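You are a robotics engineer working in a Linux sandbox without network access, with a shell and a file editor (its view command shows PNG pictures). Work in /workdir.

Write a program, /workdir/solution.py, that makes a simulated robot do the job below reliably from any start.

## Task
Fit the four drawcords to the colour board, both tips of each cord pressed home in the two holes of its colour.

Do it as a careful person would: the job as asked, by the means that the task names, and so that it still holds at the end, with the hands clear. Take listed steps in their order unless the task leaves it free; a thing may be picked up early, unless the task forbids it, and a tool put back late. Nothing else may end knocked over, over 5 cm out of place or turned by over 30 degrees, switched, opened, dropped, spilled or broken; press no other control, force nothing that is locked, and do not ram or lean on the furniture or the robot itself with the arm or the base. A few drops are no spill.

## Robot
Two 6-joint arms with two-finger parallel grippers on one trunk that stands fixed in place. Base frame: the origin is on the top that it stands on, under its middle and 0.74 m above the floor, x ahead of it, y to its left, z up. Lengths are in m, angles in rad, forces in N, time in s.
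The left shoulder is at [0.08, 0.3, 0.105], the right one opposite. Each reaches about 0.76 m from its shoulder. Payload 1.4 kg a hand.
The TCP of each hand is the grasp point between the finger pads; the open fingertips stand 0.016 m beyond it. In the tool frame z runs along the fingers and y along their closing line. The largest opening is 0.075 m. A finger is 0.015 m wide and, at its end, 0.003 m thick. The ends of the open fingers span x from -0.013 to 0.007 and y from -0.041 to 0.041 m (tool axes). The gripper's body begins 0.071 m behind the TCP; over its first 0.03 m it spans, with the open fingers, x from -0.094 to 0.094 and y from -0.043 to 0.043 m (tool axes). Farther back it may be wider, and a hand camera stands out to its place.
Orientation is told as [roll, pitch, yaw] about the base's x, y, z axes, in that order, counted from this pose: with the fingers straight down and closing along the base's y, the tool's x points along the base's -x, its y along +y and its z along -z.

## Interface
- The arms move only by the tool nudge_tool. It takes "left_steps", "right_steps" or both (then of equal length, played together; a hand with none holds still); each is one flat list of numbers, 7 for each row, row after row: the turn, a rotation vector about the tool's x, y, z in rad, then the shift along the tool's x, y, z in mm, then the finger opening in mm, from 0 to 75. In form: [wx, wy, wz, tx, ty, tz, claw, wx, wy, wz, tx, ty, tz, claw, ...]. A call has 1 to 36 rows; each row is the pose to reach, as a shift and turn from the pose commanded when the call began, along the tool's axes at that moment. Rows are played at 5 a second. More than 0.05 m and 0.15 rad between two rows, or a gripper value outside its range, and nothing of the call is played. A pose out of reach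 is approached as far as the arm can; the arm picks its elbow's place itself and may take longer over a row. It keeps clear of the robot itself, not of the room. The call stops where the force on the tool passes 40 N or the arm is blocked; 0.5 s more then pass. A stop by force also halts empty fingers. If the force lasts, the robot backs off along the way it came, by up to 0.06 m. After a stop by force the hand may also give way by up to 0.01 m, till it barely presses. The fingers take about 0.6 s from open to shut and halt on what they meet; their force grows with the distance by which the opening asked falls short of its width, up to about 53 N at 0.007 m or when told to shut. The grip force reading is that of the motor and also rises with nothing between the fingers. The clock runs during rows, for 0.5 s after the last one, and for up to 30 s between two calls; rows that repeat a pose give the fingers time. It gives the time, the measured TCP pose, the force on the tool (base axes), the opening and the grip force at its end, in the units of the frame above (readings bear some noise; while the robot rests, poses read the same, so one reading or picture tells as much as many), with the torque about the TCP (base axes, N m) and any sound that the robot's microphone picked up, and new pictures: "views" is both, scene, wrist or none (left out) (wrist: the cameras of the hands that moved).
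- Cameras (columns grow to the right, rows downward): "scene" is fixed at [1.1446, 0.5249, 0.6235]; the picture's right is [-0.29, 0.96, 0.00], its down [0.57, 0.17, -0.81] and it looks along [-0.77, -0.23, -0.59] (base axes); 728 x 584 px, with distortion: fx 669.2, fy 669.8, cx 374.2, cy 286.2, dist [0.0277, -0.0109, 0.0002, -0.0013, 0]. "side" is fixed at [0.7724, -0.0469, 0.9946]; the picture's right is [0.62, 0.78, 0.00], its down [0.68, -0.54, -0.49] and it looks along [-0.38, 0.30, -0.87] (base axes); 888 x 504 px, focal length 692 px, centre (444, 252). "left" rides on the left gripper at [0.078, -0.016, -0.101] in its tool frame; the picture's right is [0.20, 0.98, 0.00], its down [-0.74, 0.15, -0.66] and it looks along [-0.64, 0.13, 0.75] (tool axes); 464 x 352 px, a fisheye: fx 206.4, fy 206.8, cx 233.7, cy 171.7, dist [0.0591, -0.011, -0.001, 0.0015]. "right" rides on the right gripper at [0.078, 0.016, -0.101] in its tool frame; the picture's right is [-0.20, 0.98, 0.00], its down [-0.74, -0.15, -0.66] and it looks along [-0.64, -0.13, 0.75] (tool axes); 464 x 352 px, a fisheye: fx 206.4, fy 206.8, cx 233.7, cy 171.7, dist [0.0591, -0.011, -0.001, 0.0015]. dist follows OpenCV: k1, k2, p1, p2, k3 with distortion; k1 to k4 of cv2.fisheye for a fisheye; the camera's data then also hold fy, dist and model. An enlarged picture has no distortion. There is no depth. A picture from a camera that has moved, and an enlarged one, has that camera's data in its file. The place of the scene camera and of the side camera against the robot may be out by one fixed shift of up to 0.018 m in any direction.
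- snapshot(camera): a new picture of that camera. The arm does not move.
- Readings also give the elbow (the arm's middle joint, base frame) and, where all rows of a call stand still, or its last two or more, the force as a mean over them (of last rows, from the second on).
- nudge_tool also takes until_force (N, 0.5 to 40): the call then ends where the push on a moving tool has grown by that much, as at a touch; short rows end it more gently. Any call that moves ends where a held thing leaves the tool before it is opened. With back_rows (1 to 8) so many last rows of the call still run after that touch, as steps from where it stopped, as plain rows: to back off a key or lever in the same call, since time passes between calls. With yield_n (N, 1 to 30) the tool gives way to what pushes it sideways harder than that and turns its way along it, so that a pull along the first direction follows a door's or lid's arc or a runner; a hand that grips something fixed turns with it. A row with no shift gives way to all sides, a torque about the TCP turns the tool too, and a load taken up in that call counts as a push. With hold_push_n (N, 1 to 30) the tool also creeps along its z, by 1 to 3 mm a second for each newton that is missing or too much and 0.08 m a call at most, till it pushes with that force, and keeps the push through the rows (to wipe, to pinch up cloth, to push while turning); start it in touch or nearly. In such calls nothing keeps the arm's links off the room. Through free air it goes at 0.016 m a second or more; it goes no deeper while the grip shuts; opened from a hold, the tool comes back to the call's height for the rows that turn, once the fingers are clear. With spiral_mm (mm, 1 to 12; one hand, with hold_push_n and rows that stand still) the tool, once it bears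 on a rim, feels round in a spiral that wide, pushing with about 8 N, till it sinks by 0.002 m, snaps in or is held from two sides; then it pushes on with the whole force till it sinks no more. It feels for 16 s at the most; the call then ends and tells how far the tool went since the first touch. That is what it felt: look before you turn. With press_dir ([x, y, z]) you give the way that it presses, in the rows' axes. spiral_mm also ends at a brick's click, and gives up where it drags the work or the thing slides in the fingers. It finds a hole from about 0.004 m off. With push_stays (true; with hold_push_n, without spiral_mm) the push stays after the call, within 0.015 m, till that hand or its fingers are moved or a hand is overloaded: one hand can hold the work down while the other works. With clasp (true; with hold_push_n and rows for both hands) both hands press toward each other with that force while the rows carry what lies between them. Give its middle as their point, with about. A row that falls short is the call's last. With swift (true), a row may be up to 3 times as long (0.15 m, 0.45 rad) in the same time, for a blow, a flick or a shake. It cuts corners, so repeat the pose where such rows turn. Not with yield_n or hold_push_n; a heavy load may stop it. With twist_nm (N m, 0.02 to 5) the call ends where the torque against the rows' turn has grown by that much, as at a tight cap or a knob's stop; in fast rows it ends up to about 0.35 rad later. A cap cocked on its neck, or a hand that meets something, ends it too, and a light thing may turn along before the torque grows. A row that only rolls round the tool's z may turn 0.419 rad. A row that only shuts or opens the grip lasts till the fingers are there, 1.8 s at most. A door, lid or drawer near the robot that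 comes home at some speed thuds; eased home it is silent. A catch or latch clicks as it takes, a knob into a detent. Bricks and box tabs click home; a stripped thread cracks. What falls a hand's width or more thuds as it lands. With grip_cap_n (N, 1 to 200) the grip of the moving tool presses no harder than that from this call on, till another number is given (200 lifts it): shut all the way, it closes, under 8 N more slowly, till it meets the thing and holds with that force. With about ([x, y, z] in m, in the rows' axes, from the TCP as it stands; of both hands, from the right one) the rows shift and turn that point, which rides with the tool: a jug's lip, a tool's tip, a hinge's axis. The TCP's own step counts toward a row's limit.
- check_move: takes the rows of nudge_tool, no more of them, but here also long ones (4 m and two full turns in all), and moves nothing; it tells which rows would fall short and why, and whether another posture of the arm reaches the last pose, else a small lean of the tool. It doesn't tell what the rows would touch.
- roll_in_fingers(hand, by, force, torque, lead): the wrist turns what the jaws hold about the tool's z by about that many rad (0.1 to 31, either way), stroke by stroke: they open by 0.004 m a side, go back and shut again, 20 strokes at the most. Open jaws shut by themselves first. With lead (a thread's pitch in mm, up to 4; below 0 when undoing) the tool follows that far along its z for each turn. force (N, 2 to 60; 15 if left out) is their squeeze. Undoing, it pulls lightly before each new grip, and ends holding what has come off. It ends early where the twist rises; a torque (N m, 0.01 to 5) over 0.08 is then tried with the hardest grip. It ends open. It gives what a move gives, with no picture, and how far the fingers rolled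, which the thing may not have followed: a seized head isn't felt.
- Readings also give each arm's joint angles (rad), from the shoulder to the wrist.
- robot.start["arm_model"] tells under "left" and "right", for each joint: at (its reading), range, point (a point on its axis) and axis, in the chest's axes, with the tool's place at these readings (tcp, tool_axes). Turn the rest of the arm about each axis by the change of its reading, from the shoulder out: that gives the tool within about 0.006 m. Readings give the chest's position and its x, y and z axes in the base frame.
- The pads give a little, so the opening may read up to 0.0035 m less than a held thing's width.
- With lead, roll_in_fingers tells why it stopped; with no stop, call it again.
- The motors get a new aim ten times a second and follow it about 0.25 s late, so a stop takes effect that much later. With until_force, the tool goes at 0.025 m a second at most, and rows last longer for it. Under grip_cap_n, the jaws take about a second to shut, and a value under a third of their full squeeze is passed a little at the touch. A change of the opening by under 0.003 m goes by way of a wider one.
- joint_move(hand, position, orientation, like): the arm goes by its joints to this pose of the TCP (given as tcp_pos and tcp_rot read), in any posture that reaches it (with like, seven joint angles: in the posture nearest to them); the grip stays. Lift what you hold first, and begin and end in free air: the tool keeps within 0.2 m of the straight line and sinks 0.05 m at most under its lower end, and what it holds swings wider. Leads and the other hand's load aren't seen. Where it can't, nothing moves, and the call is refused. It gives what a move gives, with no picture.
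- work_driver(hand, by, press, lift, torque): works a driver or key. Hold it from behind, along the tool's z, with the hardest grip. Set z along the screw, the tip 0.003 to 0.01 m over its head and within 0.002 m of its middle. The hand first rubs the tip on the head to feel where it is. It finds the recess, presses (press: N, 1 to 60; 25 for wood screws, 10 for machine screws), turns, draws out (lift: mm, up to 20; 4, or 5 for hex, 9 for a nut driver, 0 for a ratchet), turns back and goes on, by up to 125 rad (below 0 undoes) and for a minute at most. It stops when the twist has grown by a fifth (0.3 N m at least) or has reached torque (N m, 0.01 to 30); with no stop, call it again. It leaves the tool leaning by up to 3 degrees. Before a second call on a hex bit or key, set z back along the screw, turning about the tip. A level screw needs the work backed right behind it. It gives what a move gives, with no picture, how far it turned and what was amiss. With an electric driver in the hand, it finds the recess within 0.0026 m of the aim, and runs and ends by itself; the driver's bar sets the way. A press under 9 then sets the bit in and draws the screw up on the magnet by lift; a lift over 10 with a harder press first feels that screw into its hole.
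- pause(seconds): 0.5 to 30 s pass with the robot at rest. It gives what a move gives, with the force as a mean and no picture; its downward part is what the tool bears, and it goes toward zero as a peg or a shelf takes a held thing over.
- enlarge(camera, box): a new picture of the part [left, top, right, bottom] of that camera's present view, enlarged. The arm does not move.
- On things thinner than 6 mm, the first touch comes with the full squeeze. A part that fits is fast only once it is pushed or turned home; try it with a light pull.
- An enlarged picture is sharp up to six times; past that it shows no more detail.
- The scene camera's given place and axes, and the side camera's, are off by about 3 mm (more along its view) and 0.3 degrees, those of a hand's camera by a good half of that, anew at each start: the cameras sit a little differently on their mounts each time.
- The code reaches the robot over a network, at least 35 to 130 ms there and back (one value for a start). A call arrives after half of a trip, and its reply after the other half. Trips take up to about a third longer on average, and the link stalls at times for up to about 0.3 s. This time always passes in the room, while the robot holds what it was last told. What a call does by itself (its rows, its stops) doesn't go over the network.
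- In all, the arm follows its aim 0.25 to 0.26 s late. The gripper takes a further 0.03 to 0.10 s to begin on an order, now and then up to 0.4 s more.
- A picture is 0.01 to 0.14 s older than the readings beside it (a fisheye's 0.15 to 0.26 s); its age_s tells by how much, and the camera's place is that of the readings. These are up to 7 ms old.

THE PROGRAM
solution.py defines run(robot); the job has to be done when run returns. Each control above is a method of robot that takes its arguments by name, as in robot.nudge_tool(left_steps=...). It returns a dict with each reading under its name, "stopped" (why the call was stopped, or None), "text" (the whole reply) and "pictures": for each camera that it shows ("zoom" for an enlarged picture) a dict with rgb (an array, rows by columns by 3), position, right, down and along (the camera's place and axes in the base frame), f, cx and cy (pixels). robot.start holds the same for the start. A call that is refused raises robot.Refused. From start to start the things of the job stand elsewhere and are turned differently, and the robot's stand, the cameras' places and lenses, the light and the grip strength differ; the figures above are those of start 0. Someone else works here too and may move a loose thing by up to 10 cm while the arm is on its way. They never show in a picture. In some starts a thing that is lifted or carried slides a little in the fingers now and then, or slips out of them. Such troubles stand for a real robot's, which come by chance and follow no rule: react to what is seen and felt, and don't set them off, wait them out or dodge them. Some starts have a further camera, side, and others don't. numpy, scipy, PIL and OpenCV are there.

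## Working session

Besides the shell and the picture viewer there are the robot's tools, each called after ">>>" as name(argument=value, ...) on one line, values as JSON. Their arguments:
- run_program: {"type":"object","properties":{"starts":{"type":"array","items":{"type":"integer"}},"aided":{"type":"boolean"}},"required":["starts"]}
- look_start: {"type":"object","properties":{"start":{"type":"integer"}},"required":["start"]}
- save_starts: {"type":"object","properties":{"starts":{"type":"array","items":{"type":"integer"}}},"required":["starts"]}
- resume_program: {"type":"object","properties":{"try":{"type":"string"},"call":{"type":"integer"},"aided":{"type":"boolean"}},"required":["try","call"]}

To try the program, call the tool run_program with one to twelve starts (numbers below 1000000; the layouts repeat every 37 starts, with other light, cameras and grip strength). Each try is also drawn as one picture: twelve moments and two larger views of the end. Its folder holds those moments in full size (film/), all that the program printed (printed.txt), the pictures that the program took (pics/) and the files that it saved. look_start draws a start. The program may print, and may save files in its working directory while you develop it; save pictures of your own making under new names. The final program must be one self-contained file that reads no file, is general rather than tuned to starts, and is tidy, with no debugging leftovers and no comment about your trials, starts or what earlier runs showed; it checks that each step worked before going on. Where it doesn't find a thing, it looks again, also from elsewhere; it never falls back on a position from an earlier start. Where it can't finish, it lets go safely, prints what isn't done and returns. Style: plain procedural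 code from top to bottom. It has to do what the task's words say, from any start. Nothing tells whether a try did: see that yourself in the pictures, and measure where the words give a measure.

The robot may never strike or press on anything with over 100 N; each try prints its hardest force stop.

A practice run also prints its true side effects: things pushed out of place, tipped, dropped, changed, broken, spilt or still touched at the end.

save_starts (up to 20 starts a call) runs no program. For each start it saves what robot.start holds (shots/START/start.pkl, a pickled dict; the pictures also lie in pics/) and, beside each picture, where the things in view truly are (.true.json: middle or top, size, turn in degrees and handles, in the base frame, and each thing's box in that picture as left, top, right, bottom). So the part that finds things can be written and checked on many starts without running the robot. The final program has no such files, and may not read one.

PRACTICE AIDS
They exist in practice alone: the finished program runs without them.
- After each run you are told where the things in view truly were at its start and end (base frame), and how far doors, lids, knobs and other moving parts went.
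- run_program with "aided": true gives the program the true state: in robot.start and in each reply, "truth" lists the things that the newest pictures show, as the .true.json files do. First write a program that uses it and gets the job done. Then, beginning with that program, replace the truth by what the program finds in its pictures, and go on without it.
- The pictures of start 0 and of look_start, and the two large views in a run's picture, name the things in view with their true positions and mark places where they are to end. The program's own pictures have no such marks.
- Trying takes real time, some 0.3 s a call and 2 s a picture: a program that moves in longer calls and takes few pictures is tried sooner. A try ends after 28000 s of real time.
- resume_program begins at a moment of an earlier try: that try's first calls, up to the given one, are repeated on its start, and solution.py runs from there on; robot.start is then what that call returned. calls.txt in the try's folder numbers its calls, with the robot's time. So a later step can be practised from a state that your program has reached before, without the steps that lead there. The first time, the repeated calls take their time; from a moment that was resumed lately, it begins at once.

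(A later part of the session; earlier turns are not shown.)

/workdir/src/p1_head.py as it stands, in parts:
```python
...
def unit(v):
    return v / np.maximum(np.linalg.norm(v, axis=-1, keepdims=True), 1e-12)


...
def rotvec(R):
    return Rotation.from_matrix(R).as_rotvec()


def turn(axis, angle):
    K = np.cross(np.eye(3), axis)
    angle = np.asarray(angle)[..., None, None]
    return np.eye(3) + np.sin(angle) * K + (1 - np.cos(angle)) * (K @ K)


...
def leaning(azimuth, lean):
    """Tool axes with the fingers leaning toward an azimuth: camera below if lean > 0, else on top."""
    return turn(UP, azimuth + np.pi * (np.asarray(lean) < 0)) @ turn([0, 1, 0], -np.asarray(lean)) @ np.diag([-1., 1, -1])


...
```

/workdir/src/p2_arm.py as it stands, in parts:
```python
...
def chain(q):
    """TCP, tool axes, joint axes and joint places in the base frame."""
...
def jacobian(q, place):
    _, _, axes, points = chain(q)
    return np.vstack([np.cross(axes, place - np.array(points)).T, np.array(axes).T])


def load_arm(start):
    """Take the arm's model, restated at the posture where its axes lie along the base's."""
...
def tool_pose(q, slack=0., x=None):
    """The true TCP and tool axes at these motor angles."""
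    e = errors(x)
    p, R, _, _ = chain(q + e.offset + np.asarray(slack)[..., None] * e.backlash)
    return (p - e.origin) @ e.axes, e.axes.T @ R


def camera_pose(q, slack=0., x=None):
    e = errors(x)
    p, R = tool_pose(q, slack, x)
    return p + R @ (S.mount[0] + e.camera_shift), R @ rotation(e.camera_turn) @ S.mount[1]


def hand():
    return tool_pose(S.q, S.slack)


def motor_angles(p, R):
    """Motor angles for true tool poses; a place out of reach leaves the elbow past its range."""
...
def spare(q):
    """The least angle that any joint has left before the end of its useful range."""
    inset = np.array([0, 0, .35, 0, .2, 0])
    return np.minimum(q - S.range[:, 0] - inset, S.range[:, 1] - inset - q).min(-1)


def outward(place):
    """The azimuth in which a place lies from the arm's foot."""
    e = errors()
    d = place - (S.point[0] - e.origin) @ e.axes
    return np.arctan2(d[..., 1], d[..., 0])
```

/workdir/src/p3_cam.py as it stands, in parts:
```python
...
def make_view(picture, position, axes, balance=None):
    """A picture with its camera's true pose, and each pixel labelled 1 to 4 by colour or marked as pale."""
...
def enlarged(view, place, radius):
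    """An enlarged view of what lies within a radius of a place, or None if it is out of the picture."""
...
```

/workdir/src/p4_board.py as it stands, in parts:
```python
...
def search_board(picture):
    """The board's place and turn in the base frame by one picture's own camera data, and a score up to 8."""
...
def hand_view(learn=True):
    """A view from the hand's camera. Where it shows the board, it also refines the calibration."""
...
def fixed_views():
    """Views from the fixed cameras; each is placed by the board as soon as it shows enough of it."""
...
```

```bash
cd /workdir; cat > src/p5_move.py <<'E'
# ---------------------------------------------------------------- moving

def play(waypoints, pace=1., **options):
    """Command the motors through these angles, in rows no longer than pace times the longest allowed."""
    path, last = [], S.command
    for q in waypoints:
        p, R, _, _ = chain(np.linspace(last, q, 9))
        length = max(np.linalg.norm(np.diff(p, axis=0), axis=1).max() / .04,
                     np.linalg.norm(rotvec(R[1:] @ R[:-1].transpose(0, 2, 1)), axis=1).max() / .135)
        path += list(np.linspace(last, q, int(8 * length / pace) + 2)[1:])
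        last = q
    for i in range(0, len(path), 36):
        part = np.array(path[i:i + 36])
        p0, R0, _, _ = chain(S.command)
        p, R, _, _ = chain(part)
        rows = np.c_[rotvec(R0.T @ R), (p - p0) @ R0 * 1000, np.full(len(part), S.opening * 1000)]
        S.reply = S.robot.nudge_tool(left_steps=rows.ravel().tolist(), **options)
        S.q, S.command = np.array(S.reply['left_joint angles'])[JOINTS], part[-1]
        S.slack = np.tanh((S.command[0] - S.q[0]) / .003)
        if S.reply['stopped']:
            return False
    return True


def led(q):
    """A command that brings the motors to q, though each trails it."""
    return q + LAG * np.clip((q - S.q) / .006, -1, 1)


def find_board():
    score, S.board = max((search_board(S.robot.start['pictures'][c]) for c in ('scene',)), key=lambda found: found[0])
    return score > 3


def tour():
    for ahead, aside, height, azimuth, lean in ((0, 0, .14, 0, 8), (-.08, -.13, .15, -45, 10), (-.03, 0, .14, 65, -50), (.06, 0, .14, 65, -35),
                                                (.08, .04, .12, 5, 15), (-.03, .01, .14, -75, -50), (.06, -.05, .13, -50, 15)):
        out = outward(np.zeros(3))
        q = motor_angles(turn(UP, out) @ [ahead, aside, height], leaning(out + azimuth * DEG, lean * DEG))
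        play([led(np.clip(q, *S.range.T))] * 3)
        hand_view()


def begin(robot):
    S.robot, S.opening, S.calibration, S.sights, S.placed = robot, .03, np.zeros(19), [], {}
    load_arm(robot.start)


E
cat > dev/log.py <<'E'

import pickle,time
np.set_printoptions(precision=4,suppress=True,linewidth=200)
LOG=[]
class Spy:
    def __init__(s,r): s.r=r;s.start=r.start;s.Refused=r.Refused;s.n=0;s.truth={}
    def __getattr__(s,n):
        f=getattr(s.r,n)
        def g(**k):
            r=f(**k);s.n+=1;s.last=r
            return r
        return g
_play=play
def play(w,pace=1.,**o):
    q0=S.q;c0=S.command;ok=_play(w,pace,**o);r=S.reply
    LOG.append(dict(kind='move',n=S.robot.n,q0=q0,c0=c0,q=S.q,c=S.command,F=r['left_force'],T=r['left_torque'],t=r['time_s'],text=r['text'],tag=getattr(S,'tag','')))
    return ok
_make_view=make_view
VIEWS=[]
def keep(v,tag=''):
    if v is None: return
    VIEWS.append(dict({k:x for k,x in v.items() if k not in('label','pale')},tag=tag,q=S.q,slack=S.slack,n=S.robot.n,truth=S.robot.last.get('truth')));return v
def dump():
    pickle.dump(dict(log=LOG,views=VIEWS,S={k:v for k,v in vars(S).items() if k not in('robot','reply')}),open('log.pkl','wb'))
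def toboard(c): return (np.array(c)-[.4375,.339,0])@turn(UP,np.pi/4)
E
cat > dev/e6.py <<'E'
def look_at(P,az,lean,d=.2):
    R=leaning(outward(P)+az*DEG,lean*DEG);ray=R@unit(np.array([-.45,.1,.89]));p=P-ray*d-R@S.mount[0]
    return motor_angles(p,R)
def run(robot):
    begin(Spy(robot));print(find_board(),S.board);play([led(motor_angles(hand()[0]+UP*.06,leaning(outward(hand()[0]),.2)))]);tour();print(S.calibration*1000)
    rng=np.random.default_rng(0)
    R=leaning(outward(np.zeros(3))+65*DEG,-40*DEG)
    for i in range(12):
        P=np.r_[rng.uniform(-.07,.07),rng.uniform(-.045,.045),.07];q=motor_angles(P,R)
        S.tag='far';play([led(motor_angles(P+UP*.06,R))]*2);S.tag='down';play([led(q)]*3,.5);e0=hand()[0]-P;out=[e0]
        aim=q.copy()
        for j in range(3):
            S.tag='dither'
            amp=[1.5,-1.3,1.1,-.9,.7,-.5,0] if i%2 else [2,-1.8,1.6,-1.4,1.2,-1,.8,-.6,0]
            play([aim+LAG*a for a in amp for _ in range(2)]);out.append(hand()[0]-P);aim+=q-S.q
        print(i,np.round(np.array(out)*1000,1).tolist());hand_view()
    print(S.calibration*1000)
    S.tag='';play([led(motor_angles(np.array([-.1,.1,.2]),leaning(outward(np.zeros(3)),.5)))]*3)
    F=[keep(v,'fixed') for v in fixed_views()];T=[t for t in S.robot.snapshot(camera='scene')['truth'] if t['name'].endswith('tip')]
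    for col in COLOURS:
        P=np.mean([toboard(t['centre']) for t in T if t['name'].startswith(col)],0)
        for v in fixed_views(): keep(enlarged(v,P,.06),col)
    for col in COLOURS:
        P=np.mean([toboard(t['centre']) for t in T if t['name'].startswith(col)],0)
        for az,lean,d in((0,10,.25),(0,30,.25),(0,40,.3),(50,-45,.22),(-50,-45,.22)):
            q=look_at(P,az,lean,d)
            if spare(q)<.02 or tool_pose(q)[0][2]<.09: continue
            play([led(q)]*3);v=keep(hand_view(),col+'_full');keep(enlarged(v,P,.06),col)
    print(S.calibration*1000);S.truth=T;dump()
E
cat src/p[1-5]*.py dev/log.py dev/e6.py > solution.py
```

```text
(no output)
```

>>> run_program(starts=[0,17,27], aided=true)

```text
start 0: the program ran to its end; ended at 231 s after 136 calls; force stops 0; side effects: none; picture: runs/012_start0/film.png
truly, at the start (base frame, m): green drawcord middle [0.575, 0.359, 0.003]; green cord tip middle [0.593, 0.276, 0.006], turned 60.0 degrees; green cord tip middle [0.614, 0.313, 0.006], turned 60.0 degrees; red drawcord middle [0.31, 0.123, 0.003]; red cord tip middle [0.349, 0.049, 0.006], turned 43.0 degrees; red cord tip middle [0.38, 0.077, 0.006], turned 43.0 degrees; blue drawcord middle [0.674, 0.5, 0.003]; blue cord tip middle [0.695, 0.419, 0.006], turned 29.0 degrees; blue cord tip middle [0.732, 0.44, 0.006], turned 29.0 degrees; orange drawcord middle [0.426, 0.201, 0.003]; orange cord tip middle [0.49, 0.183, 0.006], turned 60.0 degrees; orange cord tip middle [0.511, 0.219, 0.006], turned 60.0 degrees; mailer right front ear middle [0.107, -0.21, 0.002], turned to -0.0 degrees (shut 90.0, open 0.0); label middle [0.168, 0.023, 0.075], turned 45.0 degrees; label feeder middle [0.141, 0.05, 0.038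], turned 45.0 degrees; mailer right inner wall middle [0.098, -0.1, 0.002], turned to 0.0 degrees (shut 90.0, open 0.0)
truly, at the end (base frame, m): green drawcord middle [0.575, 0.359, 0.003]; green cord tip middle [0.593, 0.276, 0.006], turned 60.0 degrees; green cord tip middle [0.614, 0.313, 0.006], turned 60.0 degrees; red drawcord middle [0.31, 0.123, 0.003]; red cord tip middle [0.349, 0.049, 0.006], turned 43.0 degrees; red cord tip middle [0.38, 0.077, 0.006], turned 43.0 degrees; blue drawcord middle [0.674, 0.5, 0.003]; blue cord tip middle [0.695, 0.419, 0.006], turned 29.0 degrees; blue cord tip middle [0.732, 0.44, 0.006], turned 29.0 degrees; orange drawcord middle [0.426, 0.201, 0.003]; orange cord tip middle [0.49, 0.183, 0.006], turned 60.0 degrees; orange cord tip middle [0.511, 0.219, 0.006], turned 60.0 degrees; label middle [0.168, 0.023, 0.075], turned 45.0 degrees; label feeder middle [0.141, 0.05, 0.038], turned 45.0 degrees; mailer right front ear middle [0.107, -0.21, 0.002], turned to -0.0 degrees (shut 90.0, open 0.0); mailer right inner wall middle [0.098, -0.1, 0.002], turned to 0.0 degrees (shut 90.0, open 0.0)
truly, parts that move: mailer right front ear turns from 90 (shut) to 0 (open) degrees: -0 at the start, -0 to -0 on the way, -0 at the end; mailer right inner wall turns from 90 (shut) to 0 (open) degrees: 0 at the start, 0 to 0 on the way, 0 at the end; mailer right wall top turns from 90 (shut) to 0 (open) degrees: 0 at the start, 0 to 0 on the way, 0 at the end; mailer front wall turns from 90 (shut) to 0 (open) degrees: 0 at the start, 0 to 0 on the way, 0 at the end
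True [0.432  0.34   0.     0.7854]
[ -0.4024  -2.6157 -19.0437 -63.3899  -3.275   81.7571  26.6061  -2.371    1.4634   5.1686   4.5107  -5.0212  -1.4505   1.7417   0.7666  -3.0729  -2.2227  -0.9925  -3.9615]
0 [[-1.8, -0.5, -3.2], [-2.1, -2.2, -2.1], [-2.1, -0.6, -0.8], [0.0, -0.6, 0.7]]
1 [[-1.5, -0.2, -0.2], [0.2, 0.6, -2.6], [-0.2, 0.0, 1.3], [0.1, 0.3, 0.8]]
2 [[-2.3, -1.2, -2.8], [-1.3, -1.8, -1.8], [-0.4, -0.0, -0.5], [0.5, 0.9, 0.6]]
3 [[-1.3, -0.5, -1.9], [-1.6, -0.2, -3.4], [-0.3, -1.8, 0.6], [-0.0, -1.0, 1.0]]
4 [[-1.0, -0.9, -1.7], [-1.3, -0.0, -2.1], [-0.7, -0.7, 0.7], [-1.0, 0.5, -0.3]]
5 [[-1.3, -0.8, -0.6], [-1.6, 0.6, -3.6], [-0.2, -1.9, 0.3], [-0.9, -1.3, -0.2]]
6 [[-1.8, -1.3, -0.3], [0.2, -0.7, -1.7], [-0.1, 0.7, -0.1], [-1.7, 0.2, -0.3]]
7 [[-1.2, -0.9, 0.4], [-2.5, -0.8, -3.2], [-0.2, -0.3, 0.6], [-0.1, -0.1, -0.0]]
8 [[-2.0, -0.5, -0.8], [-2.0, -1.1, -1.5], [1.9, -0.5, 0.6], [-1.2, 0.3, -0.4]]
9 [[-1.2, -0.6, -1.2], [-1.0, -0.0, -0.9], [-0.7, -1.3, 0.9], [-0.4, -0.4, -0.9]]
10 [[-0.6, -0.2, -0.1], [-0.9, 0.9, -1.6], [-0.8, -1.6, 1.0], [-0.7, -0.0, -0.4]]
11 [[-1.9, -0.5, -2.0], [-1.6, -1.5, -2.7], [-0.8, 1.0, 0.8], [-0.0, -0.6, -1.3]]
[ -0.4215  -0.8079 -13.0155 -70.0289  -5.6802  82.2806  26.5555  -2.7476  -0.5362   2.6662   4.7353  -4.7538  -0.7622   1.6716   0.5889  -3.7937  -2.882   -1.0074  -2.3495]
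[ -0.38     3.0112  -7.5433 -74.8617  -7.305   83.4784  25.8012  -3.195   -2.4818   0.347    8.2128  -3.3804  -0.2228   2.0087  -0.2084  -4.2862  -3.9134  -1.1705  -1.8777]

start 17: the program ran to its end; ended at 242 s after 139 calls; force stops 0; side effects: none; picture: runs/012_start17/film.png
truly, at the start (base frame, m): green drawcord middle [0.479, 0.532, 0.003]; green cord tip middle [0.522, 0.46, 0.006], turned 45.0 degrees; green cord tip middle [0.552, 0.49, 0.006], turned 45.0 degrees; red drawcord middle [0.284, 0.114, 0.003]; red cord tip middle [0.336, 0.048, 0.006], turned 53.0 degrees; red cord tip middle [0.361, 0.081, 0.006], turned 53.0 degrees; blue drawcord middle [0.723, 0.497, 0.003]; blue cord tip middle [0.74, 0.415, 0.006], turned 26.0 degrees; blue cord tip middle [0.777, 0.433, 0.006], turned 26.0 degrees; orange drawcord middle [0.245, 0.177, 0.004]; orange cord tip middle [0.296, 0.11, 0.006], turned 52.0 degrees; orange cord tip middle [0.321, 0.143, 0.006], turned 52.0 degrees; mailer right front ear middle [0.107, -0.21, 0.002], turned to -0.0 degrees (shut 90.0, open 0.0); label middle [0.168, 0.023, 0.075], turned 45.0 degrees; label feeder middle [0.141, 0.05, 0.038], turned 45.0 degrees; mailer right inner wall middle [0.098, -0.1, 0.002], turned to 0.0 degrees (shut 90.0, open 0.0)
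truly, at the end (base frame, m): green drawcord middle [0.479, 0.532, 0.003]; green cord tip middle [0.522, 0.46, 0.006], turned 45.0 degrees; green cord tip middle [0.552, 0.49, 0.006], turned 45.0 degrees; red drawcord middle [0.284, 0.114, 0.003]; red cord tip middle [0.336, 0.048, 0.006], turned 53.0 degrees; red cord tip middle [0.361, 0.081, 0.006], turned 53.0 degrees; blue drawcord middle [0.723, 0.497, 0.003]; blue cord tip middle [0.74, 0.415, 0.006], turned 26.0 degrees; blue cord tip middle [0.777, 0.433, 0.006], turned 26.0 degrees; orange drawcord middle [0.245, 0.177, 0.004]; orange cord tip middle [0.296, 0.11, 0.006], turned 52.0 degrees; orange cord tip middle [0.321, 0.143, 0.006], turned 52.0 degrees; label feeder middle [0.141, 0.05, 0.038], turned 45.0 degrees; label middle [0.168, 0.023, 0.075], turned 45.0 degrees; mailer right inner wall middle [0.098, -0.1, 0.002], turned to 0.0 degrees (shut 90.0, open 0.0); mailer right front ear middle [0.107, -0.21, 0.002], turned to -0.0 degrees (shut 90.0, open 0.0)
truly, parts that move: mailer right front ear turns from 90 (shut) to 0 (open) degrees: -0 at the start, -0 to -0 on the way, -0 at the end; mailer right inner wall turns from 90 (shut) to 0 (open) degrees: 0 at the start, 0 to 0 on the way, 0 at the end; mailer right wall top turns from 90 (shut) to 0 (open) degrees: 0 at the start, 0 to 0 on the way, 0 at the end; mailer front wall turns from 90 (shut) to 0 (open) degrees: 0 at the start, 0 to 0 on the way, 0 at the end
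True [0.416  0.36   0.     0.7854]
[ -1.1697  -5.2148  -1.7527  26.8295 -12.6378   5.5757  16.181  -20.4882   4.3079  -0.1744  -0.1272  -7.447    2.202   -3.2131  -3.1753   0.1669  -3.8733   1.0863  -3.4421]
0 [[0.7, 0.8, 0.6], [-0.7, -1.3, -1.8], [1.2, 1.9, 1.5], [1.6, -0.1, 1.3]]
1 [[-0.2, 0.8, -0.1], [0.2, -0.1, 0.3], [0.9, -0.3, -1.6], [0.1, 2.0, 0.9]]
2 [[0.1, -0.6, 1.3], [0.5, 0.6, -0.8], [0.8, 1.9, -0.9], [-0.0, -0.8, 1.4]]
3 [[0.4, 0.5, 0.2], [1.0, -0.4, 1.0], [-1.4, 0.6, -2.4], [0.5, -1.0, -0.5]]
4 [[0.8, -1.8, -0.4], [1.1, 0.5, 0.1], [0.9, -1.2, -0.8], [-1.3, 1.4, -0.0]]
5 [[1.0, -0.7, 1.0], [-0.7, -0.3, -2.1], [1.3, 0.4, -0.1], [0.1, 1.5, -0.5]]
6 [[-2.0, -1.2, 0.6], [-0.5, 0.6, -2.1], [2.2, 1.1, 1.2], [-0.1, -1.2, 0.8]]
7 [[1.4, 1.3, 0.4], [1.1, 1.2, -1.5], [0.6, -0.8, -1.2], [0.7, -0.3, -0.2]]
8 [[1.1, -2.2, 1.2], [1.3, 0.9, -0.9], [-1.7, 0.7, 0.8], [1.3, 1.2, -0.3]]
9 [[1.3, 0.8, -0.4], [1.4, 0.3, -0.5], [-0.2, 0.8, 0.1], [-0.5, 0.2, -0.5]]
10 [[-0.5, -0.6, 0.4], [0.4, 1.9, -0.1], [-0.0, 0.2, 0.4], [2.3, -1.8, -0.4]]
11 [[0.2, 1.1, 0.2], [0.8, 1.9, -1.1], [1.1, -0.6, -0.0], [0.2, 1.4, -1.0]]
[ -1.108   -1.9648  -0.1512  25.5656 -12.656    6.2731  15.9799 -20.1403   3.1224   0.1893   1.0357  -6.225    2.5047  -3.1191  -3.3513  -0.6175  -5.8881   1.05    -2.0391]
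[ -1.0934   3.26     0.8835  26.2265 -12.3062   6.4447  15.1244 -20.1459   0.8389   0.9104   7.1415  -5.6707   2.2349  -3.0039  -3.1786  -1.0542  -7.0052   1.0313  -2.3051]

start 27: the program ran to its end; ended at 242 s after 139 calls; force stops 0; side effects: none; picture: runs/012_start27/film.png
truly, at the start (base frame, m): green drawcord middle [0.54, 0.381, 0.023]; green cord tip middle [0.595, 0.331, 0.006], turned 55.0 degrees; green cord tip middle [0.619, 0.366, 0.006], turned 55.0 degrees; red drawcord middle [0.302, 0.119, 0.003]; red cord tip middle [0.3, 0.035, 0.006], turned 14.0 degrees; red cord tip middle [0.341, 0.045, 0.006], turned 14.0 degrees; blue drawcord middle [0.61, 0.422, 0.003]; blue cord tip middle [0.681, 0.378, 0.006], turned 73.0 degrees; blue cord tip middle [0.694, 0.418, 0.006], turned 73.0 degrees; orange drawcord middle [0.305, 0.173, 0.004]; orange cord tip middle [0.351, 0.105, 0.006], turned 50.0 degrees; orange cord tip middle [0.379, 0.133, 0.006], turned 49.0 degrees; stock carton middle [0.272, 0.675, 0.06], turned 41.0 degrees; mailer right front ear middle [0.107, -0.21, 0.002], turned to -0.0 degrees (shut 90.0, open 0.0); mailer right inner wall middle [0.098, -0.1, 0.002], turned to 0.0 degrees (shut 90.0, open 0.0); mailer right wall top middle [0.076, -0.122, 0.002], turned to 0.0 degrees (shut 90.0, open 0.0)
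truly, at the end (base frame, m): green drawcord middle [0.54, 0.381, 0.023]; green cord tip middle [0.595, 0.331, 0.006], turned 55.0 degrees; green cord tip middle [0.619, 0.366, 0.006], turned 55.0 degrees; red drawcord middle [0.302, 0.119, 0.003]; red cord tip middle [0.3, 0.035, 0.006], turned 14.0 degrees; red cord tip middle [0.341, 0.045, 0.006], turned 14.0 degrees; blue drawcord middle [0.61, 0.422, 0.003]; blue cord tip middle [0.681, 0.378, 0.006], turned 73.0 degrees; blue cord tip middle [0.694, 0.418, 0.006], turned 73.0 degrees; orange drawcord middle [0.305, 0.173, 0.004]; orange cord tip middle [0.351, 0.105, 0.006], turned 50.0 degrees; orange cord tip middle [0.379, 0.133, 0.006], turned 49.0 degrees; label feeder middle [0.141, 0.05, 0.038], turned 45.0 degrees; label middle [0.168, 0.023, 0.075], turned 45.0 degrees; mailer right inner wall middle [0.098, -0.1, 0.002], turned to 0.0 degrees (shut 90.0, open 0.0); mailer right front ear middle [0.107, -0.21, 0.002], turned to -0.0 degrees (shut 90.0, open 0.0)
truly, parts that move: mailer right front ear turns from 90 (shut) to 0 (open) degrees: -0 at the start, -0 to -0 on the way, -0 at the end; mailer right inner wall turns from 90 (shut) to 0 (open) degrees: 0 at the start, 0 to 0 on the way, 0 at the end; mailer right wall top turns from 90 (shut) to 0 (open) degrees: 0 at the start, 0 to 0 on the way, 0 at the end; mailer front wall turns from 90 (shut) to 0 (open) degrees: 0 at the start, 0 to 0 on the way, 0 at the end
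True [0.432  0.352  0.     0.7854]
[ -0.417    1.8285 -16.2954 -56.6943   9.8434   4.1007  22.8967  -8.3744   1.5484   5.0673  -0.2414   1.3144  -1.5566   2.6731   3.997   -0.852   -1.1602  -1.0076  -3.9283]
0 [[-1.5, -1.6, -1.3], [-0.0, 0.6, -0.1], [-2.0, -4.4, -1.2], [1.1, 3.1, 0.3]]
1 [[-1.0, -0.1, 1.3], [-1.9, -1.2, -0.0], [-1.8, 0.4, -2.5], [0.9, -2.2, 1.8]]
2 [[-2.1, -0.8, -0.7], [0.6, -1.2, 1.1], [0.1, -0.4, -3.2], [-1.8, 1.7, 1.8]]
3 [[1.0, 1.3, -2.5], [-0.8, -0.6, -2.6], [-0.6, -0.8, -1.3], [-1.0, -1.1, 1.0]]
4 [[-3.4, 1.4, -1.6], [-1.6, -0.9, 0.8], [-0.4, -1.2, -2.3], [0.2, 0.5, 1.3]]
5 [[1.0, 1.3, -0.0], [-1.7, 0.7, -3.9], [0.6, -2.7, 1.3], [-0.3, 0.3, -1.0]]
6 [[-1.7, -0.1, -1.0], [-1.1, 0.7, -5.0], [2.2, 1.4, 2.2], [0.6, -2.0, 2.6]]
7 [[-1.9, -0.4, 1.5], [-1.4, -0.7, -2.3], [-0.2, 1.5, -0.2], [0.9, -1.1, 1.7]]
8 [[-0.4, -2.4, -0.7], [-0.0, 0.1, -0.9], [-0.6, 1.9, -1.6], [0.8, -2.3, 1.7]]
9 [[-3.1, -0.6, -2.3], [-3.4, -1.6, -1.2], [2.0, 1.7, 1.6], [-1.2, -1.7, -1.3]]
10 [[0.4, 0.3, -0.1], [1.0, -0.7, -0.9], [-1.8, 1.5, 1.8], [0.6, -0.2, -2.4]]
11 [[0.0, 0.7, 0.4], [-2.3, -2.1, -1.6], [0.4, 0.4, -0.2], [0.3, 1.0, -0.9]]
[ -0.3726   2.752   -7.4313 -61.0114  10.442    4.692   21.6921  -8.3356  -0.3581   4.5837   1.8758   2.0053  -1.1277   2.695    3.6431  -0.4212  -3.4768  -1.0415  -2.3652]
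[ -0.3965   3.2146  -3.4788 -60.8187  10.9553   5.1664  20.4492  -8.4913  -1.0177   4.5864   4.9752   1.6781  -1.0895   2.7512   3.1442  -2.1278  -4.5811  -1.0615  -2.0781]
```

```bash
cd /workdir; cat > dev/ld.py <<'E'
import pickle,glob,time,sys,os
exec(''.join(open(f).read() for f in sorted(glob.glob('/workdir/src/p[1-8]*.py'))))
sys.path.insert(0,'/workdir/dev');from montage import montage
np.set_printoptions(precision=4,suppress=True,linewidth=200)
def load(run):
    D=pickle.load(open(f'/workdir/runs/{run}/log.pkl','rb'));vars(S).update(D['S']);return D
def toboard(c): return (np.array(c)-[.4375,.339,0])@turn(UP,np.pi/4)
def review(v): return make_view(v,v['position'],v['axes'],v['balance'])
E
cat > dev/t2.py <<'E'
exec(open('/workdir/dev/ld.py').read())
for run in('012_start0','012_start17','012_start27'):
    D=load(run);L=D['log']
    lag=np.array([l['c']-l['q'] for l in L]);tau=np.array([jacobian(l['q'],chain(l['q'])[0]).T@np.r_[l['F'],l['T']] for l in L])
    print(run)
    for j in range(6):
        A=np.c_[lag[:,j],np.ones(len(L))];k=np.linalg.lstsq(A,tau[:,j],rcond=None)[0];r=tau[:,j]-A@k
        mv=np.array([l['q'][j]-l['q0'][j] for l in L]);m=np.array([l['tag']!='dither' for l in L])
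        print(j,'k',k.round(2),'res',r.std().round(3),'corr',np.corrcoef(lag[:,j],tau[:,j])[0,1].round(2),'lag+',(lag[m&(mv>.02),j].mean()*1e3).round(1),(lag[m&(mv>.02),j].std()*1e3).round(1),'lag-',(lag[m&(mv<-.02),j].mean()*1e3).round(1),(lag[m&(mv<-.02),j].std()*1e3).round(1),'dith',(lag[~m,j].mean()*1e3).round(1),(lag[~m,j].std()*1e3).round(1))
    if run=='012_start0':
        for i,s in enumerate(S.sights):
            p,R=camera_pose(s[0],s[1]);print(i,s[0].round(2),round(s[1],1),((p-s[2])*1e3).round(1),(rotvec(R@s[3].T)*1e3).round(1))
E
python dev/t2.py
```

```text
012_start0
0 k [-35.67  -0.05] res 0.349 corr -0.32 lag+ 3.4 1.2 lag- -5.3 2.9 dith -1.6 1.2
1 k [-7.5   0.04] res 0.379 corr -0.19 lag+ 10.0 7.2 lag- -13.9 3.6 dith -4.4 1.9
2 k [-48.5    0.03] res 0.52 corr -0.67 lag+ 7.7 9.3 lag- -9.7 10.0 dith 0.2 2.8
3 k [9.83 0.05] res 0.455 corr 0.18 lag+ 5.4 9.7 lag- -10.8 7.0 dith -3.4 3.7
4 k [ 0.9  -0.01] res 0.146 corr 0.04 lag+ 11.9 2.4 lag- -8.2 2.1 dith 2.0 1.6
5 k [-1.69 -0.02] res 0.076 corr -0.14 lag+ 6.6 2.7 lag- -7.7 6.6 dith -2.1 2.6
0 [-0.11  0.45  1.2   1.36  1.57  0.  ] -1.0 [-0.2  0.7 -0.2] [ 0.2 -0.5  0.2]
1 [ 0.32  0.31  1.37  1.4   1.52 -0.43] 0.6 [-0.9  0.5 -0.6] [ 1.9  4.2 -1.7]
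2 [ 0.35  0.29  1.82  1.13  2.44 -1.65] 0.5 [-0.4 -0.8 -0.1] [ 1.6 -0.5 -4.8]
3 [ 0.2   0.58  1.26  1.3   2.18 -1.83] -1.0 [ 0.5  0.1 -0. ] [ 2.2  0.5 -0.1]
4 [-0.17  0.96  0.44  1.57  1.58 -0.07] -0.8 [ 2.6 -1.3 -0.8] [20.1 25.2  4.4]
5 [-0.54  0.47  1.62  1.39  0.73  1.2 ] -0.8 [ 0.4 -0.3  1.9] [ 6.1 -1.7  3.1]
6 [ 0.02  0.82  0.64  1.54  1.4  -0.83] 0.9 [ 1.6 -1.6  2. ] [-1.3 -3.2  0.6]
7 [ 0.25  0.52  1.67  0.96  2.27 -1.77] -0.6 [-0.3 -0.   0.1] [-1.4 -0.1 -1.5]
8 [ 0.47  0.52  1.68  1.14  2.26 -1.49] 0.2 [0.3 0.6 0.6] [ 2.7  1.  -0.9]
9 [ 0.11  0.38  1.89  0.76  2.26 -1.96] 0.0 [ 0.5  0.8 -0.6] [ 2.7 -0.2  2. ]
10 [ 0.2   0.38  1.88  0.85  2.27 -1.84] -0.6 [0.8 0.1 0.2] [-1.1  3.3 -0.2]
11 [ 0.19  0.31  1.99  0.81  2.26 -1.85] -0.5 [ 0.2 -0.3  0.1] [ 0.8 -0.3  0.7]
12 [ 0.23  0.65  1.48  1.01  2.27 -1.8 ] -0.7 [-0.5 -0.5  0.6] [-0.7 -2.8 -0.9]
13 [ 0.22  0.64  1.48  1.    2.27 -1.82] -0.5 [-0.7 -1.2  0.5] [ 0.9 -2.8 -2.7]
14 [ 0.23  0.57  1.6   0.97  2.27 -1.8 ] -0.4 [0.1 0.3 0. ] [-0.4 -0.3  0.1]
15 [ 0.15  0.49  1.72  0.86  2.26 -1.9 ] -0.2 [ 0.  -0.2 -0.5] [ 1.6 -0.4 -0.2]
16 [ 0.34  0.42  1.83  0.98  2.27 -1.66] -0.6 [-0.  -0.3 -0.2] [-0.7  1.6 -2.1]
17 [ 0.47  0.49  1.73  1.12  2.27 -1.48] -0.7 [-0.5 -0.2  0. ] [ 2.7  1.9 -2.8]
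18 [ 0.19  0.43  1.83  0.86  2.26 -1.85] -0.5 [ 0.1  0.7 -0.9] [-0.7 -0.2  0.8]
19 [ 0.04  0.48  1.41  0.82  1.58 -0.06] 0.9 [ 0.6 -0.   0.6] [-1.   0.1  2. ]
20 [ 0.06  0.11  1.95  0.46  1.61 -0.05] 0.7 [ 0.3 -0.  -0. ] [-2.8 -2.9  0.3]
21 [ 0.66  0.3   1.5   1.25  1.58 -0.08] 0.5 [-0.3  0.2  0. ] [-2.2  2.1 -1.5]
22 [ 0.67 -0.14  2.13  0.71  1.59 -0.05] 0.6 [-0.7 -0.5 -0.2] [-0.1  2.7  2.3]
23 [ 0.71 -0.55  2.45  0.62  1.62 -0.02] 0.9 [ 1.6 -1.1 -2.4] [-4.3 -2.8  2.8]
24 [ 0.24  0.61  1.05  1.4   1.58 -0.07] 0.9 [-0.  -0.3  0.6] [ 2.   2.4 -0.5]
25 [ 0.24  0.12  1.88  0.71  1.59 -0.06] 1.0 [ 0.   0.  -0.3] [-0.   1.5  3. ]
26 [ 0.27 -0.25  2.28  0.5   1.61 -0.04] 0.9 [-0.4 -0.   0.1] [-0.   1.8  1.4]
012_start17
0 k [-1.89  0.07] res 0.381 corr -0.07 lag+ 12.2 29.8 lag- -3.3 2.1 dith 1.6 1.5
1 k [0.5  0.02] res 0.381 corr 0.06 lag+ 12.7 4.7 lag- -31.7 76.8 dith -2.9 3.5
2 k [-20.09  -0.03] res 0.552 corr -0.51 lag+ 15.8 23.6 lag- -6.6 8.0 dith 0.9 3.1
3 k [-1.55 -0.06] res 0.406 corr -0.07 lag+ 8.3 6.6 lag- -9.2 4.9 dith 0.2 3.5
4 k [ 0.59 -0.02] res 0.133 corr 0.05 lag+ 8.6 2.1 lag- -6.6 1.7 dith 0.8 1.7
5 k [-0.88 -0.01] res 0.076 corr -0.14 lag+ 8.4 3.9 lag- -8.2 3.9 dith 2.8 3.0
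012_start27
0 k [-20.13   0.04] res 0.39 corr -0.23 lag+ 3.7 6.4 lag- -4.2 2.6 dith -1.2 2.0
1 k [-5.69  0.06] res 0.421 corr -0.17 lag+ 13.3 6.4 lag- -14.5 13.9 dith -3.2 3.7
2 k [-42.68  -0.04] res 0.502 corr -0.7 lag+ 8.8 11.9 lag- -12.5 9.3 dith -0.4 3.9
3 k [ 3.95 -0.02] res 0.445 corr 0.09 lag+ 9.1 8.2 lag- -11.0 8.0 dith -0.9 4.4
4 k [ 2.31 -0.02] res 0.136 corr 0.11 lag+ 14.2 5.6 lag- -8.0 1.2 dith 1.8 1.6
5 k [ 0.1  -0.02] res 0.082 corr 0.01 lag+ 6.6 7.5 lag- -8.1 5.6 dith 0.3 3.0
```

```bash
cd /workdir; cat > dev/t2.py <<'E'
exec(open('/workdir/dev/ld.py').read())
for run in('012_start0','012_start17','012_start27'):
    D=load(run);L=D['log'];print(run)
    for l in L:
        lag=l['c']-l['q']
        if l['tag']=='' and (run!='012_start0' or abs(lag).max()>.025): print(l['n'],l['c'].round(2),((l['q']-l['q0'])*1e3).round(0),(lag*1e3).round(0),[x[:200] for x in l['text'].split('\n') if not x.startswith(('left','right','chest','time'))])
E
python dev/t2.py
```

```text
012_start0
12 [-0.55  0.46  1.59  1.4   0.72  1.21] [-370. -490. 1177. -183. -848. 1276.] [ -4. -17. -31.  11. -10.   8.] []
14 [ 0.02  0.85  0.61  1.55  1.41 -0.83] [  560.   349.  -976.   152.   670. -2030.] [  5.  27. -37.  10.  10.  -8.] []
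012_start17
1 [ 0.02  0.26  1.25  1.4   1.58 -0.01] [   5. -168.  -30.  -14.   11.  -12.] [  5. -12. -10.  -8.   7. -10.] []
2 [-0.17  0.41  1.29  1.32  1.57  0.  ] [-182.  126.   17.  -82.    0.   -2.] [-3.  7. 15. -7. -6.  2.] []
4 [ 0.31  0.21  1.49  1.26  1.51 -0.37] [ 479. -177.  199.  -62.  -51. -356.] [  1. -18.  16.  -8.  -9. -12.] []
6 [ 0.36  0.21  1.91  1.04  2.46 -1.54] [   47.    -5.   428.  -212.   930. -1178.] [  5.  -5.  10. -14.   9.  -9.] []
8 [ 0.19  0.49  1.38  1.17  2.18 -1.75] [-161.  258. -504.  114. -267. -209.] [ -4.  13. -11.   5.  -7.  -4.] []
10 [-0.2   0.72  0.86  1.29  1.57  0.  ] [-394.  240. -540.  122. -604. 1735.] [-3.  8.  1.  4. -6. 11.] []
12 [-0.59  0.38  1.69  1.33  0.73  1.23] [-395. -325.  824.   38. -841. 1237.] [ -3. -15.   8.  -0.  -8.   7.] []
14 [ 0.01  0.66  0.91  1.38  1.41 -0.76] [  604.   267.  -784.    53.   665. -1974.] [ 2.  3. 12. -3.  8. -9.] []
88 [-0.19 -0.39  1.84  1.16  1.54 -0.07] [-386. -719.  -87.  404. -735. 1672.] [-5. -9. -7. 17. -7.  7.] []
110 [-0.34  0.83  0.67  1.47  1.6   0.03] [ -146.  1196. -1170.   302.    45.    89.] [ -4.  16. -11.  17.   9.  11.] []
113 [-0.32  0.22  1.72  0.63  1.61  0.02] [   7. -566. 1030. -806.   12.    3.] [  4. -19.  17. -11.   7.   5.] []
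116 [-0.3  -0.14  2.17  0.37  1.63  0.04] [  28. -364.  447. -264.   21.   23.] [  3. -15.  13.  -5.   8.   4.] []
119 [0.73 0.17 1.64 1.15 1.58 0.01] [1026.  279. -501.  753.  -36.  -19.] [  2.   9. -10.  13.  -5.  -8.] []
122 [ 0.74 -0.31  2.24  0.65  1.61  0.04] [   9. -454.  578. -482.   22.    9.] [  4. -11.   7.  -3.   5.  10.] []
125 [ 0.8  -0.74  2.51  0.65  1.65  0.08] [  57. -443.  267.    5.   37.   43.] [ 7. -3. 12. -4. 10. 10.] []
128 [-0.15  0.67  1.15  0.59  1.6   0.01] [ -937.  1384. -1322.   -66.   -40.   -59.] [ -4.  25. -23.  -5.  -8.  -7.] []
131 [ 0.66 -0.12  1.93  1.14  1.58  0.04] [ 796. -747.  742.  539.  -23.   16.] [  8. -19.  14.  12.  -3.  10.] []
134 [ 0.68 -0.6   2.4   0.78  1.62  0.06] [  19. -491.  471. -340.   25.   17.] [ 11. -13.  12.  -5.  12.   9.] []
137 [ 0.82 -1.08  2.56  0.95  1.71  0.15] [  26. -113.   49.   16.   19.   12.] [ 119. -375.  127.  148.   87.   96.] []
012_start27
1 [-1.18 -0.04  1.62  1.36  1.56  0.01] [-155.  -63. -190.   67.  -14. 1021.] [  1. -13. -12.  10.  -5.  12.] []
2 [-0.13  0.47  1.17  1.37  1.58  0.  ] [1049.  493. -448.   31.    2.    4.] [ -1.   9. -10.  -5.   7.   1.] []
4 [ 0.32  0.27  1.39  1.4   1.49 -0.38] [ 445. -180.  211.    9.  -70. -379.] [  5. -16.   1.  13.  -6.  -6.] []
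6 [ 0.34  0.25  1.84  1.11  2.45 -1.57] [   31.   -16.   440.  -262.   936. -1185.] [  2. -13.  10. -13.  11.  -8.] []
8 [ 0.18  0.56  1.28  1.29  2.16 -1.76] [-152.  276. -555.  175. -262. -189.] [ -6.  16.  -3.  -5. -10.  -8.] []
10 [-0.19  0.88  0.58  1.51  1.56  0.01] [-378.  323. -688.  205. -607. 1754.] [ -5.  16. -13.   3.  -7.   7.] []
12 [-0.56  0.43  1.61  1.38  0.71  1.28] [-372. -424. 1021. -116. -849. 1275.] [ -4. -13.   2.  -7.  -8.   5.] []
14 [ 0.01  0.8   0.67  1.55  1.4  -0.76] [  562.   342.  -908.   151.   664. -2028.] [  5.  20. -29.   9.  15.  -6.] []
88 [-0.18 -0.32  1.81  1.21  1.52 -0.05] [-350. -728.  -12.  354. -719. 1715.] [ -3.  -2. -19.  16.  -7.   5.] []
110 [-0.07  0.49  1.39  0.79  1.58  0.02] [ 109.  799. -428. -384.   41.   81.] [ -2.  13. -11. -17.  11.  -2.] []
113 [-0.05  0.1   1.95  0.45  1.6   0.03] [  17. -368.  527. -353.   17.    0.] [  1.  -7.  18. -11.   9.   3.] []
116 [0.78 0.21 1.61 1.23 1.56 0.02] [ 824.  101. -321.  763.  -24.   -7.] [ 1.  0.  3.  8. -8.  2.] []
119 [ 0.79 -0.26  2.22  0.71  1.59  0.03] [   7. -457.  602. -508.   12.    8.] [  4. -10.   8.  -2.   9.  11.] []
122 [ 0.84 -0.69  2.51  0.68  1.62  0.07] [  54. -436.  286.  -33.   31.   41.] [ 2. -3. 11. -2. 15.  6.] []
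125 [-0.14  0.96  0.59  1.14  1.56 -0.  ] [ -974.  1616. -1886.   452.   -35.   -55.] [ -7.  31. -20.  11. -10. -12.] []
128 [-0.12  0.42  1.54  0.54  1.59  0.03] [  14. -492.  954. -604.   11.   14.] [  4. -18. -32.  11.   9.   3.] []
131 [0.54 0.15 1.68 1.22 1.56 0.02] [ 656. -286.  105.  691.  -19.  -12.] [ 3. -9.  7.  3. -8.  5.] []
134 [ 0.55 -0.3   2.25  0.72  1.59  0.04] [   4. -444.  566. -488.    3.    9.] [  9. -11.  13.  -8.  19.  15.] []
137 [ 0.6  -0.74  2.53  0.71  1.63  0.08] [  42. -378.  244.  -25.   35.   30.] [ 24. -70.  44.   6.  25.  25.] []
```

```bash
cd /workdir; cat > dev/t2.py <<'E'
exec(open('/workdir/dev/ld.py').read())
D=load('012_start17');print(D['log'][-1]['text'])
ims=[];lab=[]
for run in('012_start17','012_start27'):
    D=load(run)
    for i,v in enumerate(D['views']):
        if v['tag'] in('fixed',) or (v['tag'] in COLOURS and len(ims)<100 and (run=='012_start27')):
            w=review(v);im=v['rgb'];L=np.array([[90,90,90],[0,200,0],[255,0,0],[0,0,255],[255,160,0]],np.uint8)[w['label']];L[w['pale']]=255
            x=np.hstack([im,L]);x=cv2.resize(x,(int(x.shape[1]*230/x.shape[0]),230),interpolation=cv2.INTER_AREA);ims.append(x[:,:,::-1]);lab.append(f"{i} {v['tag']} {v['camera']}")
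W=1900;rows=[[]]
for x in ims:
    if sum(y.shape[1] for y in rows[-1])+x.shape[1]>W: rows.append([])
    rows[-1].append(x)
cv2.imwrite('viz/m1.png',np.vstack([np.hstack(r+[np.zeros((230,W-sum(y.shape[1] for y in r),3),np.uint8)]) for r in rows]))
E
python dev/t2.py
```

```text
time_s: 241.1
left_tcp_pos: [0.2177, 0.1759, 0.1027]
left_tcp_rot: [0.014, -0.606, -0.626]
left_force: [2.1, -1.2, 2.4]
left_torque: [0.01, 0.01, -0.06]
left_opening: 0.0301
left_grasp_force: 0.1
left_joint angles: [0.698, -0.705, 0.0, 2.438, 0.805, 1.625, 0.059]
left_elbow: [-0.057, 0.3977, 0.3071]
left hand out of reach, approached as far as the arm can: row 1 (row 1: the arm would meet the robot's body; short by 0.019 m and 0.035 rad)
right_tcp_pos: [0.3977, -0.2952, 0.1216]
right_tcp_rot: [0.01, 0.022, 0.009]
right_force: [0.0, -0.2, -0.1]
right_torque: [-0.02, 0.02, 0.0]
right_opening: 0.0749
right_grasp_force: 0.0
right_joint angles: [0.009, 0.452, 0.0, 1.285, 1.426, 1.56, 0.0]
right_elbow: [0.1956, -0.2985, 0.3418]
left joints allow a turn about the tool's z of: [0.0, -2.269]
chest position: [-0.0001, -0.0, 0.1052]
chest axes: [[1.0, 0.0, 0.0], [0.0, 1.0, 0.0], [0.0, 0.0, 1.0]]
```

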